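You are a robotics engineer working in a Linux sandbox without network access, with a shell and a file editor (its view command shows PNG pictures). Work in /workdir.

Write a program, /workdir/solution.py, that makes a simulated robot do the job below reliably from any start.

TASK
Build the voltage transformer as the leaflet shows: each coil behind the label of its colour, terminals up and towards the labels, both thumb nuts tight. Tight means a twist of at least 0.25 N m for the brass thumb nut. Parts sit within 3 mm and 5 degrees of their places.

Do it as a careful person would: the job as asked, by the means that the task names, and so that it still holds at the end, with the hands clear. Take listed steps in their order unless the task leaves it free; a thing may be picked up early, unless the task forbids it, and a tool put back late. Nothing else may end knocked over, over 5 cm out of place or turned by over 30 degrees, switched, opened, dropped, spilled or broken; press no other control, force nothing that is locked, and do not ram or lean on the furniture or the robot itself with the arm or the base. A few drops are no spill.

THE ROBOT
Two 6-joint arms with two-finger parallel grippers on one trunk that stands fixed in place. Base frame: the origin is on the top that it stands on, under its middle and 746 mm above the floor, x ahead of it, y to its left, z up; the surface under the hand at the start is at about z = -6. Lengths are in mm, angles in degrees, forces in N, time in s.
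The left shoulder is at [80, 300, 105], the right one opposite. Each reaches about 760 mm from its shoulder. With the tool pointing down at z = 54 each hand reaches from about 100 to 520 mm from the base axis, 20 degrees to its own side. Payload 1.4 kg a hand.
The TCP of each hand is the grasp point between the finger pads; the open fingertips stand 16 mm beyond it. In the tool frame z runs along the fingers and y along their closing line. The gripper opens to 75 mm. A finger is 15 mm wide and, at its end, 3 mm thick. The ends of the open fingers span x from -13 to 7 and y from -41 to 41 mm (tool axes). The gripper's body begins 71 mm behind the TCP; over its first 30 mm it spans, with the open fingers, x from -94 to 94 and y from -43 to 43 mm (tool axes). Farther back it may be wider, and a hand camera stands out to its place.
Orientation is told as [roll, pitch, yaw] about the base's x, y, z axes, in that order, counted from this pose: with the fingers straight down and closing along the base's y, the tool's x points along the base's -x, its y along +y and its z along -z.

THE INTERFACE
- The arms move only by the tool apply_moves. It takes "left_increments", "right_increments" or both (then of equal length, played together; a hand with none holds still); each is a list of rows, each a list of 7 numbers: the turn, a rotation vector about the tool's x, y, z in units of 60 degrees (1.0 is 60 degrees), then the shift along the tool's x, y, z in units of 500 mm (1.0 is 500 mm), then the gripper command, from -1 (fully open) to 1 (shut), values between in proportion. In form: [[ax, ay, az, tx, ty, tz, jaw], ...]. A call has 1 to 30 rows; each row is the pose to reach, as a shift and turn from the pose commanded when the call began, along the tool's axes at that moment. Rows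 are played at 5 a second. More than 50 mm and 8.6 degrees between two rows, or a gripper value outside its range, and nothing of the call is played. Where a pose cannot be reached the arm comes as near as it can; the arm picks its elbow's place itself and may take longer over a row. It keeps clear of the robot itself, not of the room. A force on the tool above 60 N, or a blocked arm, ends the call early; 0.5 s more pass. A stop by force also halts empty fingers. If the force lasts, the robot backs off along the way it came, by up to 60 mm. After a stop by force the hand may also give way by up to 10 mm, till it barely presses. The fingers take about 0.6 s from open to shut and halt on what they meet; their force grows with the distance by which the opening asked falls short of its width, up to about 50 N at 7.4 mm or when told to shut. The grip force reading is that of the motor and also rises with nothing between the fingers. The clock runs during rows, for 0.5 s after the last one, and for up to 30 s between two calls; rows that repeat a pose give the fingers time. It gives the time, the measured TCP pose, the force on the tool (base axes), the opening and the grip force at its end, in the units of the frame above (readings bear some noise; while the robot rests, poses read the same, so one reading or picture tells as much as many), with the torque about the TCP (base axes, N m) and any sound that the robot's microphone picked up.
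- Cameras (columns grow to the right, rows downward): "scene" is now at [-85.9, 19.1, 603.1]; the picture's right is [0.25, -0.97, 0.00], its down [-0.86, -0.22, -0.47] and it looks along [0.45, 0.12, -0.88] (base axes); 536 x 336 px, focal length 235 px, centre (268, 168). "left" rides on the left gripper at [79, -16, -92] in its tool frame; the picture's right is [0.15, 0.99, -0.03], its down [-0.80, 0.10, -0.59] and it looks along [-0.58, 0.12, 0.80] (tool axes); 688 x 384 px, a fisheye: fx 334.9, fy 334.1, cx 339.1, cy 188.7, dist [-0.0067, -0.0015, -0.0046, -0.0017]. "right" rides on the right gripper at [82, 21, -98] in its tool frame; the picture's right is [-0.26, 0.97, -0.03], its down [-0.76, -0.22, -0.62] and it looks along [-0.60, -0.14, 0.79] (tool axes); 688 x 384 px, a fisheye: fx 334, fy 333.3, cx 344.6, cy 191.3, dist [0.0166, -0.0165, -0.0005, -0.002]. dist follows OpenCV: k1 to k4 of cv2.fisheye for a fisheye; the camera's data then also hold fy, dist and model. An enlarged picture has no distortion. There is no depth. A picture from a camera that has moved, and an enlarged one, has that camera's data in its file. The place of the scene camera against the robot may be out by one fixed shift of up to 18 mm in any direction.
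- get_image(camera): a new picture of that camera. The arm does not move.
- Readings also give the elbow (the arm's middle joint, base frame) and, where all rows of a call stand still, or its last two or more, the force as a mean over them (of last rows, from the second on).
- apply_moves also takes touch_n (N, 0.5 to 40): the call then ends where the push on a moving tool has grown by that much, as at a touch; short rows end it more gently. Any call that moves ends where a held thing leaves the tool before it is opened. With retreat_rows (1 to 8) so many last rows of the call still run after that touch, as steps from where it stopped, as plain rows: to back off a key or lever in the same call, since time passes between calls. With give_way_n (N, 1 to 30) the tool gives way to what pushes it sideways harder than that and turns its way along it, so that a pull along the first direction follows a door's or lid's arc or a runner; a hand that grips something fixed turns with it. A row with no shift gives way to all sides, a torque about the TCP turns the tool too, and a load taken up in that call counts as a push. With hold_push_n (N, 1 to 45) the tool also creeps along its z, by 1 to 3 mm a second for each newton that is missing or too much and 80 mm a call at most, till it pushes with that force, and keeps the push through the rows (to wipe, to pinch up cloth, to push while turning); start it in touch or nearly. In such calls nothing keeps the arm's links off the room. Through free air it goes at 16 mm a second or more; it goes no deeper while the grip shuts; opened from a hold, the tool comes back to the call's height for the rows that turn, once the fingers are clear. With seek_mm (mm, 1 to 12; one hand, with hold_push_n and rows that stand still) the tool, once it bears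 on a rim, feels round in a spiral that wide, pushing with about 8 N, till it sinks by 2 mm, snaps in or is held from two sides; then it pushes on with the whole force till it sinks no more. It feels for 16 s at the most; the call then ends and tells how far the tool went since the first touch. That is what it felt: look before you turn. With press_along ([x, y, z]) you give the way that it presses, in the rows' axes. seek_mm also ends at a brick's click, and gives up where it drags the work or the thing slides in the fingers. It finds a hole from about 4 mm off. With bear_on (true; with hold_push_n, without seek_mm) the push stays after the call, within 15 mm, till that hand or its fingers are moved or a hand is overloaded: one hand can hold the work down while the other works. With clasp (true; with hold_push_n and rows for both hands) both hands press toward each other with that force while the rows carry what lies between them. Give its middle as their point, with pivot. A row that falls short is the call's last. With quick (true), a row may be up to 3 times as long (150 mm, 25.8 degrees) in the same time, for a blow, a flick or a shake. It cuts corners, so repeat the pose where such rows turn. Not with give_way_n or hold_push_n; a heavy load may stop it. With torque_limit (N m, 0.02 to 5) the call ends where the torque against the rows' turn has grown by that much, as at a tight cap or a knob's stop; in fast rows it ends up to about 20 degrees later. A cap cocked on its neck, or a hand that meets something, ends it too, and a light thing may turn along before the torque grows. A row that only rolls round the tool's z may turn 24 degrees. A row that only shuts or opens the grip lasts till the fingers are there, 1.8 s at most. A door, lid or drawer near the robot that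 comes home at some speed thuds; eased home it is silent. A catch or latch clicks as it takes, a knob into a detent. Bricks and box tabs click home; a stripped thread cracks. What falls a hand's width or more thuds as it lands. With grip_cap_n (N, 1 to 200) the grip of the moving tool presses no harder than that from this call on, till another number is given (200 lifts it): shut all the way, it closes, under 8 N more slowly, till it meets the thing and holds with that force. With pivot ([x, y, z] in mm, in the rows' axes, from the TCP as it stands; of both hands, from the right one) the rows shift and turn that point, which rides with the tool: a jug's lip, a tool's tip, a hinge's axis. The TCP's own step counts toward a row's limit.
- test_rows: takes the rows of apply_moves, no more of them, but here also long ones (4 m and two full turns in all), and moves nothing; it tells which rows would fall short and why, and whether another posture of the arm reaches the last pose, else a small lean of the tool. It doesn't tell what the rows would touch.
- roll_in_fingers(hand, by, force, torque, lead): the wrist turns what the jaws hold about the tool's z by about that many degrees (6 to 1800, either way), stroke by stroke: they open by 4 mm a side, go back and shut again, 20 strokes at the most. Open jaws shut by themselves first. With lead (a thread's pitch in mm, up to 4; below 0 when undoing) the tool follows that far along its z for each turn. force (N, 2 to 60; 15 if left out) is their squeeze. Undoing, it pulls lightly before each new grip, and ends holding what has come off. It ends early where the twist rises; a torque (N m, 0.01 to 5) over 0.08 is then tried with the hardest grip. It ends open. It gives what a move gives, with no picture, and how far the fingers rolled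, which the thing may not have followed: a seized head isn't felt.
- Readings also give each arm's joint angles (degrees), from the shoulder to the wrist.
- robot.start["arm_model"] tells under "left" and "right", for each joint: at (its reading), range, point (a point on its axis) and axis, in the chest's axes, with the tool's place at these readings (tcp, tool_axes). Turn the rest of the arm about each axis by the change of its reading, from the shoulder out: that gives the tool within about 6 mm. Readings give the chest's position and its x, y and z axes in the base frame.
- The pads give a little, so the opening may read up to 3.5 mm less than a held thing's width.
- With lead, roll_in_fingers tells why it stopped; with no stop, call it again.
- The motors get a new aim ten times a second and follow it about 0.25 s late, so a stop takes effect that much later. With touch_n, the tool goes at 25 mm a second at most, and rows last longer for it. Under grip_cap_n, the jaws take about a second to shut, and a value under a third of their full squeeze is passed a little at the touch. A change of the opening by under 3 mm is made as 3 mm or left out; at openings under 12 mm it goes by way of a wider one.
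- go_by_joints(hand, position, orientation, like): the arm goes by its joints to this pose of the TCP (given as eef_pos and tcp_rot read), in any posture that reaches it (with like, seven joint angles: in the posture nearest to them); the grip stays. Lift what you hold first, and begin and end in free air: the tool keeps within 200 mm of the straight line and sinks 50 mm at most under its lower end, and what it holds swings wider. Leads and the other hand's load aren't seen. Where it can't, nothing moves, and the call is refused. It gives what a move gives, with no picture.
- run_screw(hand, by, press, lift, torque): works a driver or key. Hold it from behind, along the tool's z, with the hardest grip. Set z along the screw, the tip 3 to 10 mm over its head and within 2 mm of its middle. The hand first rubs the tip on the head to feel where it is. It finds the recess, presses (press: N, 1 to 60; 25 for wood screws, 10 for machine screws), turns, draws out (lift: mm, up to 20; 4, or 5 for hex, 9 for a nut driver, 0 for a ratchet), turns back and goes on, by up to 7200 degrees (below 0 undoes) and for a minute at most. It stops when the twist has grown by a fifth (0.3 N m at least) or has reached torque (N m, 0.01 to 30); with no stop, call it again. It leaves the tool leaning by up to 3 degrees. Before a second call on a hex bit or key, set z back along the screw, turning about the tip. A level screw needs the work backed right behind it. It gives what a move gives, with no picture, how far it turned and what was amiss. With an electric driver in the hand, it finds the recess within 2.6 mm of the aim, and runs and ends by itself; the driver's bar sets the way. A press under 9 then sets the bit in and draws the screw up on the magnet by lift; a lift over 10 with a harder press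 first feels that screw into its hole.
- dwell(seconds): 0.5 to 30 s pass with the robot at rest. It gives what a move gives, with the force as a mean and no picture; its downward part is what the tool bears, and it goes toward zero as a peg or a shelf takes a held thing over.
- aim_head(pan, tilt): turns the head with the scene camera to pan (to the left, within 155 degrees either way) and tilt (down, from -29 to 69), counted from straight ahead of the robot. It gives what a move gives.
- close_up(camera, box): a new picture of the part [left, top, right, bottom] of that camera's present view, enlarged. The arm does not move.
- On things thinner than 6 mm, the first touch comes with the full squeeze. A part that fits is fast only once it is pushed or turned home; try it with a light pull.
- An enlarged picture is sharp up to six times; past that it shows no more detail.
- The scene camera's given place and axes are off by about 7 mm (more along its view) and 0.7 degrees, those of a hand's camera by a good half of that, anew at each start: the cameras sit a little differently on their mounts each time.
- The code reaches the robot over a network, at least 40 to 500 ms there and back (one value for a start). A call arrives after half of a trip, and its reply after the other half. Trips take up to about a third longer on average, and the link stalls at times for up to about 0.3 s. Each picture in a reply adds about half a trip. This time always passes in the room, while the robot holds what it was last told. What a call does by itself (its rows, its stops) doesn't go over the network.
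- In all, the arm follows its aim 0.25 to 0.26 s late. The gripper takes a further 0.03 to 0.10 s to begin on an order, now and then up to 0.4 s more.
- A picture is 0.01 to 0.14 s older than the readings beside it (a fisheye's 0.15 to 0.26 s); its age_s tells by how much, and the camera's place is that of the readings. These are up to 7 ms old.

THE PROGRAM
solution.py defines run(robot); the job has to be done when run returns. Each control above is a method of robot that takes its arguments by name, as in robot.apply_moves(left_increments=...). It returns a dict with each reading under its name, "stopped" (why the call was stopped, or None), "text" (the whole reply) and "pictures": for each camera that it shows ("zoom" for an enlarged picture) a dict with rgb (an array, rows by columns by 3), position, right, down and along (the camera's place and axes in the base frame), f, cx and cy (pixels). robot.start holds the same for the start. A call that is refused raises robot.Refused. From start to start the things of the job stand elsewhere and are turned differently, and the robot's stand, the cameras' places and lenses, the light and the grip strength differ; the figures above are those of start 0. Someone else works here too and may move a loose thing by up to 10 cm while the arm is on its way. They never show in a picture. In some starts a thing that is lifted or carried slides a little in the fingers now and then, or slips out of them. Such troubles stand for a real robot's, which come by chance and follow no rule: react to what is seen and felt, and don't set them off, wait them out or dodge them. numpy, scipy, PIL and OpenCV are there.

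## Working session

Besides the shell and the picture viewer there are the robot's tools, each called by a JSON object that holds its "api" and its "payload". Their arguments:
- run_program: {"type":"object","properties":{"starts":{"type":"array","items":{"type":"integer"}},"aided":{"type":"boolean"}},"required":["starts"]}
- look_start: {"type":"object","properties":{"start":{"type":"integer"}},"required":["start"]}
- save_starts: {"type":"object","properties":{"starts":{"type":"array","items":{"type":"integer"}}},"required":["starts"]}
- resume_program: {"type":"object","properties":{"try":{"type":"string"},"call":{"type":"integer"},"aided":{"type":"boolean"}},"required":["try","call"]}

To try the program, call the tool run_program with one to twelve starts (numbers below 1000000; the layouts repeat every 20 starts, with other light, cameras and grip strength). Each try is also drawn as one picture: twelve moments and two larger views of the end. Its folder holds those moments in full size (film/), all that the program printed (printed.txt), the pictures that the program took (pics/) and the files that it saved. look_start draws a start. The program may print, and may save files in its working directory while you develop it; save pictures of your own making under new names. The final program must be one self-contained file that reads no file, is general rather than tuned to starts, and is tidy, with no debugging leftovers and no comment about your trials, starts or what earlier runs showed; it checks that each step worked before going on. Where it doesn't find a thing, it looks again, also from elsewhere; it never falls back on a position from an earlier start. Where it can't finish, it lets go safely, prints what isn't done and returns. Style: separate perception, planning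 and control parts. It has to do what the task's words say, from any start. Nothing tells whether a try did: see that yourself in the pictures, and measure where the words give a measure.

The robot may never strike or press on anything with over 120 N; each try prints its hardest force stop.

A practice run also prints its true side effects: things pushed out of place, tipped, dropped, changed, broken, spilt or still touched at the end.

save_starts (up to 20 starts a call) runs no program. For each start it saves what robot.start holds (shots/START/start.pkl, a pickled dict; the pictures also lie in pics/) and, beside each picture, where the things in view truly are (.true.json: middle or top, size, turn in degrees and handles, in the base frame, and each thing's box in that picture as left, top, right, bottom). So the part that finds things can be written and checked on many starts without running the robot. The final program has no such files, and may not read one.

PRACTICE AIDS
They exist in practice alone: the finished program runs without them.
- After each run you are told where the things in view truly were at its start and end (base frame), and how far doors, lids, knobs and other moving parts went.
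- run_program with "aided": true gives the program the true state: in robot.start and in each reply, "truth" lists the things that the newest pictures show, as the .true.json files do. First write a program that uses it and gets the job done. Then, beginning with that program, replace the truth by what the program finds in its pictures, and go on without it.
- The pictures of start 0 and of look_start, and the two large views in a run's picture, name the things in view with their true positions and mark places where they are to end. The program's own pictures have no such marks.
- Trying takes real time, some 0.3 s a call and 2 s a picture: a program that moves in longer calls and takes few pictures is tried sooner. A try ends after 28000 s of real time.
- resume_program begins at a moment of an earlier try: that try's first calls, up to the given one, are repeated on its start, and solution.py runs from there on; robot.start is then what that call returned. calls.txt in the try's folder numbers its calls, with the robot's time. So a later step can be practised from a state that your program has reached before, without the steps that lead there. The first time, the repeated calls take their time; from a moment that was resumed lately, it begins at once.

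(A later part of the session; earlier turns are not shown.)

View /tmp/m1.png

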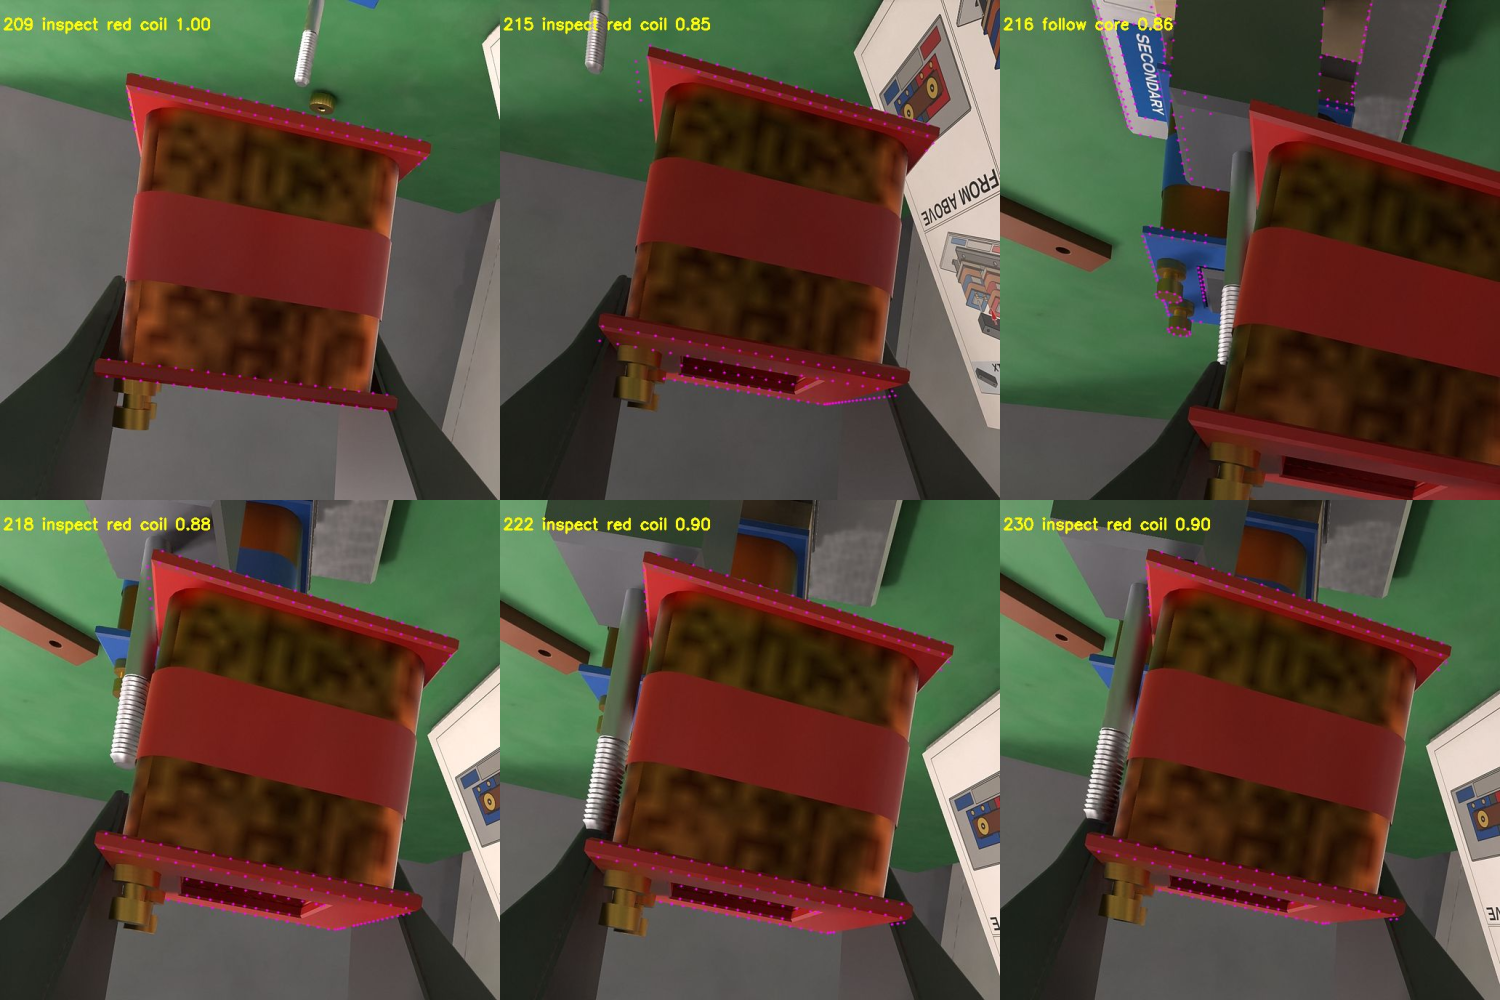

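```bash
cd /workdir && wc -l src/*.py && cat src/a_geometry.py src/b_parts.py src/c_arm.py
```

```text
   256 src/a_geometry.py
   132 src/b_parts.py
   109 src/c_arm.py
   209 src/d_vision.py
   238 src/e_world.py
   309 src/f_eyes.py
   422 src/g_plan.py
   206 src/h_control.py
   409 src/i_job.py
  2290 total
"""Builds the voltage transformer: collars, coils, yoke, clamp bar and thumb nuts, in that order.

Lengths are in mm and angles in degrees. A pose is a 4 x 4 matrix, and a twist is a small change
of pose: a rotation vector followed by a shift.
"""
import contextlib
import functools
import itertools
import math
import re
from dataclasses import dataclass, field

import cv2
import numpy as np
from scipy.sparse.csgraph import dijkstra
from scipy.spatial import ConvexHull
from scipy.spatial.transform import Rotation

# ======================================================================================
# Geometry
# ======================================================================================

X, Y, Z = np.eye(3)
norm = np.linalg.norm


def shift(x=0.0, y=0.0, z=0.0):
    pose = np.eye(4)
    pose[:3, 3] = x, y, z
    return pose


def turn(vector):
    """The pose that turns by a rotation vector."""
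    pose = np.eye(4)
    pose[:3, :3] = cv2.Rodrigues(np.radians(np.asarray(vector, float)))[0]
    return pose


def inverse(pose):
    result = np.eye(4)
    result[:3, :3] = pose[:3, :3].T
    result[:3, 3] = -pose[:3, 3] @ pose[:3, :3]
    return result


def carry(pose, points):
    return np.asarray(points, float) @ pose[:3, :3].T + pose[:3, 3]


def from_twist(twist):
    pose = turn(twist[:3])
    pose[:3, 3] = twist[3:]
    return pose


def to_twist(pose):
    return np.r_[Rotation.from_matrix(pose[:3, :3]).as_rotvec(degrees=True), pose[:3, 3]]


def blend(start, end, share):
    return start @ from_twist(share * to_twist(inverse(start) @ end))


def unit(vectors):
    return vectors / np.maximum(norm(vectors, axis=-1, keepdims=True), 1e-9)


def angle_between(a, b):
    return math.degrees(math.atan2(norm(np.cross(a, b)), np.dot(a, b)))


def heading(vector):
    return math.degrees(math.atan2(vector[1], vector[0]))


def pieces(length, step):
    return max(1, math.ceil(length / step - 1e-6))


class Solid:
    """A convex body, given by its corners."""

    def __init__(self, corners):
        self.corners = np.array(corners, float)
        self.planes = np.unique(ConvexHull(self.corners).equations.round(5), axis=0)

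    @classmethod
    def box(cls, xs, ys, zs):
        return cls(list(itertools.product(xs, ys, zs)))

    @classmethod
    def drum(cls, x, y, radius, zs, sides=12):
        angles = np.arange(sides) * 2 * math.pi / sides
        return cls([(x + radius * math.cos(a), y + radius * math.sin(a), z)
                    for a in angles for z in zs])

    def moved(self, pose):
        return Solid(carry(pose, self.corners))

    def ribs(self, step):
        """Points along all edges."""
        touching = np.abs(self.planes[:, :3] @ self.corners.T + self.planes[:, 3:]) < 1e-2
        shared = touching.T.astype(int) @ touching.astype(int)
        ends = [(self.corners[i], self.corners[j]) for i, j in np.argwhere(np.triu(shared, 1) > 1)]
        return np.vstack([self.corners]
                         + [np.linspace(a, b, pieces(norm(b - a), step) + 1)[1:-1] for a, b in ends])

    def hides(self, points, eye, margin):
        """Whether the body, grown by the margin, lies between each point and the eye."""
        near = self.planes[:, :3] @ points.T + self.planes[:, 3:] - margin
        far = (self.planes[:, :3] @ eye + self.planes[:, 3] - margin)[:, None]
        crossing = near / np.where(np.abs(near - far) < 1e-9, 1e-9, near - far)
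        enters = np.where(near > 0, np.where(far > 0, 2.0, crossing), 0.0).max(axis=0)
        leaves = np.where((near <= 0) & (far > 0), crossing, 1.0).min(axis=0)
        return enters < leaves


class Body:
    """Solids that move together, made ready for distance checks."""

    def __init__(self, solids, step=5.0):
        self.solids = solids
        self.points = np.vstack([solid.ribs(step) for solid in solids])
        self.planes = np.vstack([solid.planes for solid in solids])
        self.firsts = np.cumsum([0] + [len(solid.planes) for solid in solids[:-1]])
        self.low, self.high = self.points.min(axis=0), self.points.max(axis=0)
        self.middle = (self.low + self.high) / 2
        self.radius = norm(self.points - self.middle, axis=1).max()

    def gap_to_points(self, points, far):
        points = points[(np.maximum(self.low - points, points - self.high) < max(far, 0)).all(axis=1)]
        if not len(points):
            return far
        heights = self.planes[:, :3] @ points.T + self.planes[:, 3:]
        return min(far, np.maximum.reduceat(heights, self.firsts).min())

    def gap(self, pose, other, other_pose, far):
        """A lower bound of the distance between two bodies, cut off at far."""
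        relative = inverse(pose) @ other_pose
        if norm(carry(relative, other.middle) - self.middle) > self.radius + other.radius + far:
            return far
        return min(self.gap_to_points(carry(relative, other.points), far),
                   other.gap_to_points(carry(inverse(relative), self.points), far))


# A face beside a level edge, by the outward and the upward part of its normal.
TOP, BOTTOM, WALL, INNER_WALL, SLOPE = (0, 1), (0, -1), (1, 0), (-1, 0), (0.707, 0.707)


class Shape:
    """A rigid thing: the solids that fill it and points on the edges that a camera sees."""

    def __init__(self, step):
        self.step = step
        self.solids = []
        self.edges = np.zeros((0, 13))  # point, direction, both faces' normals, bevel
        self.pins = np.zeros((0, 4))  # point on an upright axis, radius

    def line(self, start, end, face, other_face, bevel=0.0):
        start, end = np.array(start, float), np.array(end, float)
        count = pieces(norm(end - start), self.step)
        rows = [np.r_[start + (end - start) * (k + 0.75) / (count + 0.5), unit(end - start),
                      face, other_face, bevel] for k in range(count)]
        self.edges = np.vstack([self.edges, rows])

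    def outline(self, xs, ys, z, faces=(TOP, TOP), bevel=0.0):
        """A level rectangle between two faces."""
        for sign, x, y in zip((-1, 1), xs, ys):
            for start, end, out in (((x, ys[0], z), (x, ys[1], z), sign * X),
                                    ((xs[0], y, z), (xs[1], y, z), sign * Y)):
                self.line(start, end, *(a * out + b * Z for a, b in faces), bevel)

    def circle(self, x, y, z, radius, faces=(TOP, TOP), bevel=0.0, count=16):
        """A level circle between two faces."""
        angles = np.arange(count) * 2 * math.pi / count
        rows = [np.r_[radius * out + (x, y, z), np.cross(Z, out),
                      np.ravel([a * out + b * Z for a, b in faces]), bevel]
                for out in np.c_[np.cos(angles), np.sin(angles), np.zeros(count)]]
        self.edges = np.vstack([self.edges, rows])

    def uprights(self, xs, ys, zs, bevel=0.0):
        for (i, x), (j, y) in itertools.product(zip((-1, 1), xs), zip((-1, 1), ys)):
            self.line((x, y, zs[0]), (x, y, zs[1]), i * X, j * Y, bevel)

    def block(self, xs, ys, zs, bevel):
        self.solids.append(Solid.box(xs, ys, zs))
        self.outline(xs, ys, zs[1], (TOP, WALL), bevel)
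        self.outline(xs, ys, zs[0], (BOTTOM, WALL), bevel)
        if zs[1] - zs[0] > 5:
            self.uprights(xs, ys, zs, bevel)

    def chamfered_block(self, xs, ys, zs, chamfer):
        inner_xs, inner_ys = ((low + chamfer, high - chamfer) for low, high in (xs, ys))
        shoulder = zs[1] - chamfer
        self.solids.append(Solid([*itertools.product(xs, ys, (zs[0], shoulder)),
                                  *itertools.product(inner_xs, inner_ys, zs[1:])]))
        self.outline(inner_xs, inner_ys, zs[1], (TOP, SLOPE))
        self.outline(xs, ys, shoulder, (SLOPE, WALL))

    def pin(self, x, y, radius, zs):
        self.solids.append(Solid.drum(x, y, radius, zs))
        heights = np.linspace(zs[0] + 1.5, zs[1] - 1.5, pieces(zs[1] - zs[0], 0.7 * self.step))
        self.pins = np.vstack([self.pins, [(x, y, z, radius) for z in heights]])

    def joined(self, other, pose):
        """This shape with another one standing upright on it at the pose."""
        shape = Shape(self.step)
        shape.solids = self.solids + [solid.moved(pose) for solid in other.solids]
        turned = [other.edges[:, k:k + 3] @ pose[:3, :3].T for k in (3, 6, 9)]
        moved = np.hstack([carry(pose, other.edges[:, :3]), *turned, other.edges[:, 12:]])
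        shape.edges = np.vstack([self.edges, moved])
        shape.pins = np.vstack([self.pins, np.c_[carry(pose, other.pins[:, :3]), other.pins[:, 3]]])
        return shape

    def body(self):
        return Body(self.solids)

    def bottom(self, pose):
        return (self.body.points @ pose[2, :3]).min() + pose[2, 3]

    def levelled(self, pose, height):
        """The nearest pose in which the shape lies flat at that height."""
        upright = np.abs(pose[2, :3]).argmax()
        axis = pose[:3, upright] * np.sign(pose[2, upright])
        middle = shift(*carry(pose, self.body.middle))
        pose = middle @ turn(angle_between(axis, Z) * unit(np.cross(axis, Z))) @ inverse(middle) @ pose
        return shift(z=height - self.bottom(pose)) @ pose

    def seen_from(self, eye):
        """Points on the edges in sight, the edges' directions and how unsharp they are."""
        point, direction, first, second = (self.edges[:, k:k + 3] for k in (0, 3, 6, 9))
        bevel = self.edges[:, 12]
        sight = unit(eye - point)
        a, b = (first * sight).sum(axis=1), (second * sight).sum(axis=1)
        crease = (a > 0) & (b > 0)
        share = np.where(crease, 0.5 + 0.3 * np.abs(first[:, 2]), (a > b) == (a + b > 0))[:, None]
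        point = point - bevel[:, None] * (share * first + (1 - share) * second)
        facing = np.maximum(a, b) > 0.05
        probes = self.edges[facing, :3] + 0.1 * (first + second)[facing]

        axis, radius = self.pins[:, :3], self.pins[:, 3:]
        level = (eye - axis) * (1, 1, 0)
        lean = np.minimum(radius / np.maximum(norm(level, axis=1, keepdims=True), 1e-6), 1.0)
        flanks = np.vstack([axis + radius * (lean * unit(level) + side * np.sqrt(1 - lean ** 2)
                                             * np.cross(Z, unit(level))) for side in (-1, 1)])
        points = np.vstack([point[facing], flanks])
        directions = np.vstack([direction[facing], np.tile(Z, (len(flanks), 1))])
        blurs = np.r_[np.where(crease, 0.6, 0.15)[facing] * bevel[facing], np.zeros(len(flanks))]
        probes = np.vstack([probes, flanks])
        free = np.ones(len(points), bool)
        for solid in self.solids:
            free[free] = ~solid.hides(probes[free], eye, -0.05)
        return points[free], directions[free], blurs[free]


# ======================================================================================
# The things of the job. Each has its origin under its middle, with z up. The core's labels and
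# a coil's terminals are on the -y side.
# ======================================================================================

LIMB_X, LIMB_WIDTH = 35.0, 28.0
RAIL_TOP, LIMB_TOP, STUD_TOP = 38.9, 102.0, 150.0
COLLAR_HEIGHT, COIL_HEIGHT, YOKE_HEIGHT, BAR_HEIGHT, NUT_HEIGHT = 9.0, 52.0, 26.0, 9.0, 13.0
LABEL_XS, LABEL_YS, LABEL_Z = (38.0, 82.0), (-49.0, -33.0), 10.5
TERMINAL = np.array([13.0, -22.2, 62.2])
THREAD_PITCH, THREAD_LENGTH = 1.0, 6.0
SEAT_PLAY = 0.5


def both(half):
    return -half, half


def core_shape():
    shape = Shape(4.0)
    shape.chamfered_block(both(95), both(55), (0, 10.3), 2.05)
    shape.solids.append(Solid.box(both(49), both(14), (10, RAIL_TOP)))
    for side in (-1, 1):
        shape.block(both(63.1), sorted((side * 14, side * 28.1)), (36.4, RAIL_TOP), 0.4)
        shape.block(both(63.1), sorted((side * 14, side * 27.0)), (10.3, 12.7), 0.4)
        shape.solids.append(Solid.box(both(63), sorted((side * 14, side * 16.5)), (10, RAIL_TOP)))
        xs = (side * LIMB_X - 14, side * LIMB_X + 14)
        shape.chamfered_block(xs, both(14), (RAIL_TOP, LIMB_TOP), 1.8)
        shape.uprights(xs, both(14), (RAIL_TOP, LIMB_TOP - 2))
        shape.pin(side * LIMB_X, 0, 2.88, (LIMB_TOP, STUD_TOP))
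        shape.circle(side * LIMB_X, 0, STUD_TOP, 2.88, (TOP, WALL), 0.8, 8)
        shape.outline(sorted(side * x for x in LABEL_XS), LABEL_YS, LABEL_Z)
    return shape


def collar_shape():
    shape = Shape(2.5)
    shape.block(both(27), both(27), (0, COLLAR_HEIGHT), 0.65)
    shape.outline(both(14.6), both(14.6), COLLAR_HEIGHT, (TOP, INNER_WALL), 0.65)
    return shape


def coil_shape():
    shape = Shape(3.0)
    shape.block(both(28), both(28), (0, 3), 0.6)
    shape.block(both(28), both(28), (COIL_HEIGHT - 3, COIL_HEIGHT), 0.6)
    shape.outline(both(14.55), both(14.55), COIL_HEIGHT, (TOP, INNER_WALL), 0.6)
    shape.solids.append(Solid.box(both(26), both(26), (2, COIL_HEIGHT - 2)))
    for x, y, z in (TERMINAL, TERMINAL * (-1, 1, 1)):
        shape.solids.append(Solid.drum(x, y, 3.5, (COIL_HEIGHT, z), 8))
        shape.circle(x, y, z, 3.5, count=10)
    return shape


def beam_shape(half_length, half_width, height):
    shape = Shape(3.0)
    shape.block(both(half_length), both(half_width), (0, height), 0.35)
    for x in both(LIMB_X):
        shape.circle(x, 0, height, 3.5, (TOP, INNER_WALL), 0.3)
    return shape


def nut_shape():
    shape = Shape(1.8)
    shape.pin(0, 0, 13.0, (3.0, NUT_HEIGHT))
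    shape.solids.append(Solid.drum(0, 0, 7.8, (0, 3), 8))
    shape.circle(0, 0, NUT_HEIGHT, 12.2, (TOP, SLOPE), count=52)
    shape.circle(0, 0, NUT_HEIGHT, 4.15, count=20)
    shape.circle(0, 0, 3.0, 13.0, (BOTTOM, WALL), 0.7, 44)
    shape.circle(0, 0, 0.0, 7.8, (BOTTOM, WALL), 0.5, 28)
    shape.circle(0, 0, 0.0, 4.15, (BOTTOM, BOTTOM), count=20)
    return shape


def leaflet_shape():
    shape = Shape(8.0)
    foot, head = (-96.5, 2.0), (47.0, 262.0)
    shape.solids += [Solid([(x, y + back, z) for x in both(210) for y, z in (foot, head) for back in (0, 7)]),
                     Solid([(x, y, z) for x in both(140) for y, z in (foot, head, (96, 0))]),
                     Solid.box(both(210), both(96), (0, 4))]
    corners = [(-210, *foot), (210, *foot), (210, *head), (-210, *head)]
    front = unit(np.cross(X, np.subtract(corners[2], corners[1])))
    for start, end in zip(corners, corners[1:] + corners[:1]):
        shape.line(start, end, front, front, 2.0)
    return shape


@dataclass(frozen=True, eq=False)
class Kind:
    name: str
    shape: Shape
    colour: str
    clarity: float  # the least share of its edges that shows in a picture
    symmetry: int  # in how many ways, turned about z, it is the same
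    lookalikes: int  # in how many ways its outline is the same
    tumbles: tuple = ()  # rotation vectors that turn it onto other faces on which it can lie
    marks: tuple = ()  # points that tell lookalike ways apart
    mark_colours: tuple = ()

    def rests(self):
        """The poses in which it can lie on the origin, the upright one first."""
        centred = shift(z=-self.shape.body.middle[2])
        return [np.eye(4)] + [self.shape.levelled(turn(vector) @ centred, 0) for vector in self.tumbles]


LABEL_SPOTS = tuple((side * x, y, LABEL_Z) for side in (-1, 1)
                    for x in np.linspace(LABEL_XS[0] + 3, LABEL_XS[1] - 3, 6)
                    for y in (LABEL_YS[0] + 2, LABEL_YS[1] - 2))
TERMINAL_SPOTS = tuple(TERMINAL * (side, 1, 1) + (x, y, -1) for side in (-1, 1)
                       for x in both(1.5) for y in both(1.5))

ON_ANY_SIDE = (90 * X, -90 * X, 90 * Y, -90 * Y)

LEAFLET = Kind("leaflet", leaflet_shape(), "paper", 0.75, 1, 1)
CORE = Kind("core", core_shape(), "grey", 0.55, 1, 2, (), LABEL_SPOTS, ("red", "blue"))
COLLAR = Kind("collar", collar_shape(), "buff", 0.7, 4, 4)
RED_COIL = Kind("red coil", coil_shape(), "red", 0.62, 1, 4, ON_ANY_SIDE, TERMINAL_SPOTS, ("brass",))
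BLUE_COIL = Kind("blue coil", coil_shape(), "blue", 0.62, 1, 4, ON_ANY_SIDE, TERMINAL_SPOTS, ("brass", "buff"))
YOKE = Kind("yoke", beam_shape(49, 14, YOKE_HEIGHT), "grey", 0.78, 2, 2, (90 * X, 90 * Y))
BAR = Kind("clamp bar", beam_shape(56, 13, BAR_HEIGHT), "brown", 0.72, 2, 2)
NUT = Kind("thumb nut", nut_shape(), "brass", 0.55, 24, 24, (90 * X, 180 * X))

# The leaflet's steps: each part with the x and z of its seat, x counted towards the red label.
STEPS = [
    [(COLLAR, x, RAIL_TOP) for x in both(LIMB_X)],
    [(coil, x, RAIL_TOP + COLLAR_HEIGHT) for coil, x in zip((BLUE_COIL, RED_COIL), both(LIMB_X))],
    [(YOKE, 0.0, LIMB_TOP)],
    [(BAR, 0.0, LIMB_TOP + YOKE_HEIGHT)],
    [(NUT, x, LIMB_TOP + YOKE_HEIGHT + BAR_HEIGHT) for x in both(LIMB_X)],
]

# ======================================================================================
# The robot's build. Joint angles are counted alike for both arms: base, shoulder, elbow, wrist
# pitch, wrist swing and roll, all zero with the upper arm upright and the tool pointing down.
# ======================================================================================

SIDES = {"left": 1, "right": -1}
DOWN = turn(180 * Y)
UPPER_ARM, FOREARM, WRIST_DROP = 264.0, (245.0, 0.0, 60.0), 74.0
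TOOL_OFFSET = np.array([44.0, 0.0, 166.3])
JOINT_LOW = np.array([-148.0, -88.0, -68.0, -178.0, -80.0, -118.0])
JOINT_HIGH = np.array([148.0, 118.0, 85.0, -2.0, 80.0, 118.0])
FULL_OPENING = 75.0
PAD = np.array([(7, 10), (4.5, 16.3), (-6, 16.3), (-18.3, 2.7), (-29.5, -14), (7, -14)])  # x, z


def arm_root(side):
    return np.array([60.0, 300.0 * SIDES[side], 105.0])


def read_joints(reading, side):
    base, shoulder, _, elbow, pitch, swing, roll = reading[side + "_joint angles"]
    sign = SIDES[side]
    return np.array([-sign * base, shoulder, elbow - 90, pitch - 90, sign * (swing - 90), sign * roll])


def read_tool(reading, side):
    pose = shift(*reading[side + "_eef_pos"])
    pose[:3, :3] = Rotation.from_euler("xyz", reading[side + "_tcp_rot"], degrees=True).as_matrix()
    return pose @ DOWN


def link_poses(joints):
    """The poses of upper arm, forearm, wrist and tool, from the arm's root."""
    upper = turn(joints[0] * Z) @ shift(20) @ turn(joints[1] * Y)
    fore = upper @ shift(z=UPPER_ARM) @ turn(joints[2] * Y)
    wrist = fore @ shift(*FOREARM) @ turn(joints[3] * Y) @ shift(z=-WRIST_DROP)
    tool = wrist @ turn(joints[4] * X) @ turn(joints[5] * Z) @ DOWN @ shift(*TOOL_OFFSET)
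    return np.array([upper, fore, wrist, tool])


def solve_joints(tools):
    """The joint angles for tool poses given from the arm's root, whatever their limits."""
    wrist = tools[..., :3, 3] - tools[..., :3, :3] @ TOOL_OFFSET
    base = np.arctan2(wrist[..., 1], wrist[..., 0])
    cos, sin = np.cos(base)[..., None], np.sin(base)[..., None]
    axes = tools[..., :3, :3] * (-1, 1, -1)
    ahead = cos * axes[..., 0, :] + sin * axes[..., 1, :]
    aside = cos * axes[..., 1, :] - sin * axes[..., 0, :]
    lean = np.arctan2(ahead[..., 2], axes[..., 2, 2])
    swing = -np.arcsin(np.clip(aside[..., 2], -1, 1))
    roll = np.arctan2(aside[..., 0], aside[..., 1])
    out = np.hypot(wrist[..., 0], wrist[..., 1]) - 20 + WRIST_DROP * np.sin(lean)
    up = wrist[..., 2] + WRIST_DROP * np.cos(lean)
    fore = norm(FOREARM)
    bend = np.arccos(np.clip((out ** 2 + up ** 2 - UPPER_ARM ** 2 - fore ** 2)
                             / (2 * UPPER_ARM * fore), -1, 1))
    shoulder = np.arctan2(out, up) - np.arctan2(fore * np.sin(bend), UPPER_ARM + fore * np.cos(bend))
    elbow = bend - math.atan2(FOREARM[0], FOREARM[2])
    return np.degrees(np.stack([base, shoulder, elbow, lean - shoulder - elbow, swing, roll], axis=-1))


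def joint_room(joints):
    """How far the joints are from the nearest limit."""
    return np.minimum(joints - JOINT_LOW, JOINT_HIGH - joints).min(axis=-1)


LINK_BODIES = [
    Body([Solid.box(both(26), both(31), (36, 226)), Solid.box(both(36), both(42), (226, UPPER_ARM + 36))], 20),
    Body([Solid.box((-36, 60), both(40), (-36, 92)), Solid.box((0, 278), both(33), (28, 92))], 20),
    Body([Solid.box((-32, 45), both(35), (-32, WRIST_DROP + 32))], 15),
]
ARM_FOOT = Body([Solid.box(both(38), both(102), (-115, -85)), Solid.drum(0, 0, 56, (-85, 36))], 20)
MAST = Body([Solid.drum(0, 0, 62, (-10, 22)), Solid.box(both(26), both(26), (0, 60)),
             Solid([(x + lean, y, z) for x in both(18) for y in both(18)
                    for lean, z in ((0, 0), (-78, 400))])], 20)
HEAD = Body([Solid.box((-160, -55), both(55), (400, 660))], 20)


@functools.lru_cache(maxsize=None)
def finger_body(opening):
    """Both fingers, in the tool's frame."""
    slices = [PAD, [(7, -14), (-29.5, -14), (-56, -45), (7, -45)],
              [(7, -45), (-56, -45), (-94, -60), (-94, -71), (7, -71)]]
    return Body([Solid([(x, side * (opening / 2 + back * np.interp(z, (-60, -14, 17), (25, 6.3, 2.8))), z)
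                        for x, z in outline for back in (0, 1)])
                 for side in (-1, 1) for outline in slices], 6)


def palm_body(mount):
    """The gripper behind the fingers and the camera at its mount, in the tool's frame."""
    camera = Solid.box(both(13), both(13), (-26, 2)).moved(mount)
    ends = [carry(mount, (0, 0, -18)), np.array([-20, 0, -125])]
    bracket = Solid([end + corner for end in ends for corner in itertools.product(*[both(6)] * 3)])
    return Body([Solid.box((-94, 7), both(56), (-97, -71)), Solid.drum(-44, 0, 32, (-170, -97), 8),
                 Solid.box((-95, -70), both(20), (-128, -97)), camera, bracket], 8)


def fingertip_shape():
    """The outline of the open fingers as the hand's own camera sees it."""
    shape = Shape(1.2)
    outline = [(-39.1, 0, -28), (-18.3, 0, 2.7), (-6, 0, 16.6), (4.5, 0.3, 16.6), (4.5, 2.8, 16.6),
               (7, 6.3, -13.6), (7, 8.8, -20)]
    for side in (-1, 1):
        points = [(x, side * (FULL_OPENING / 2 + y), z) for x, y, z in outline]
        for start, end in zip(points, points[1:]):
            shape.line(start, end, X, X)
    return shape
```

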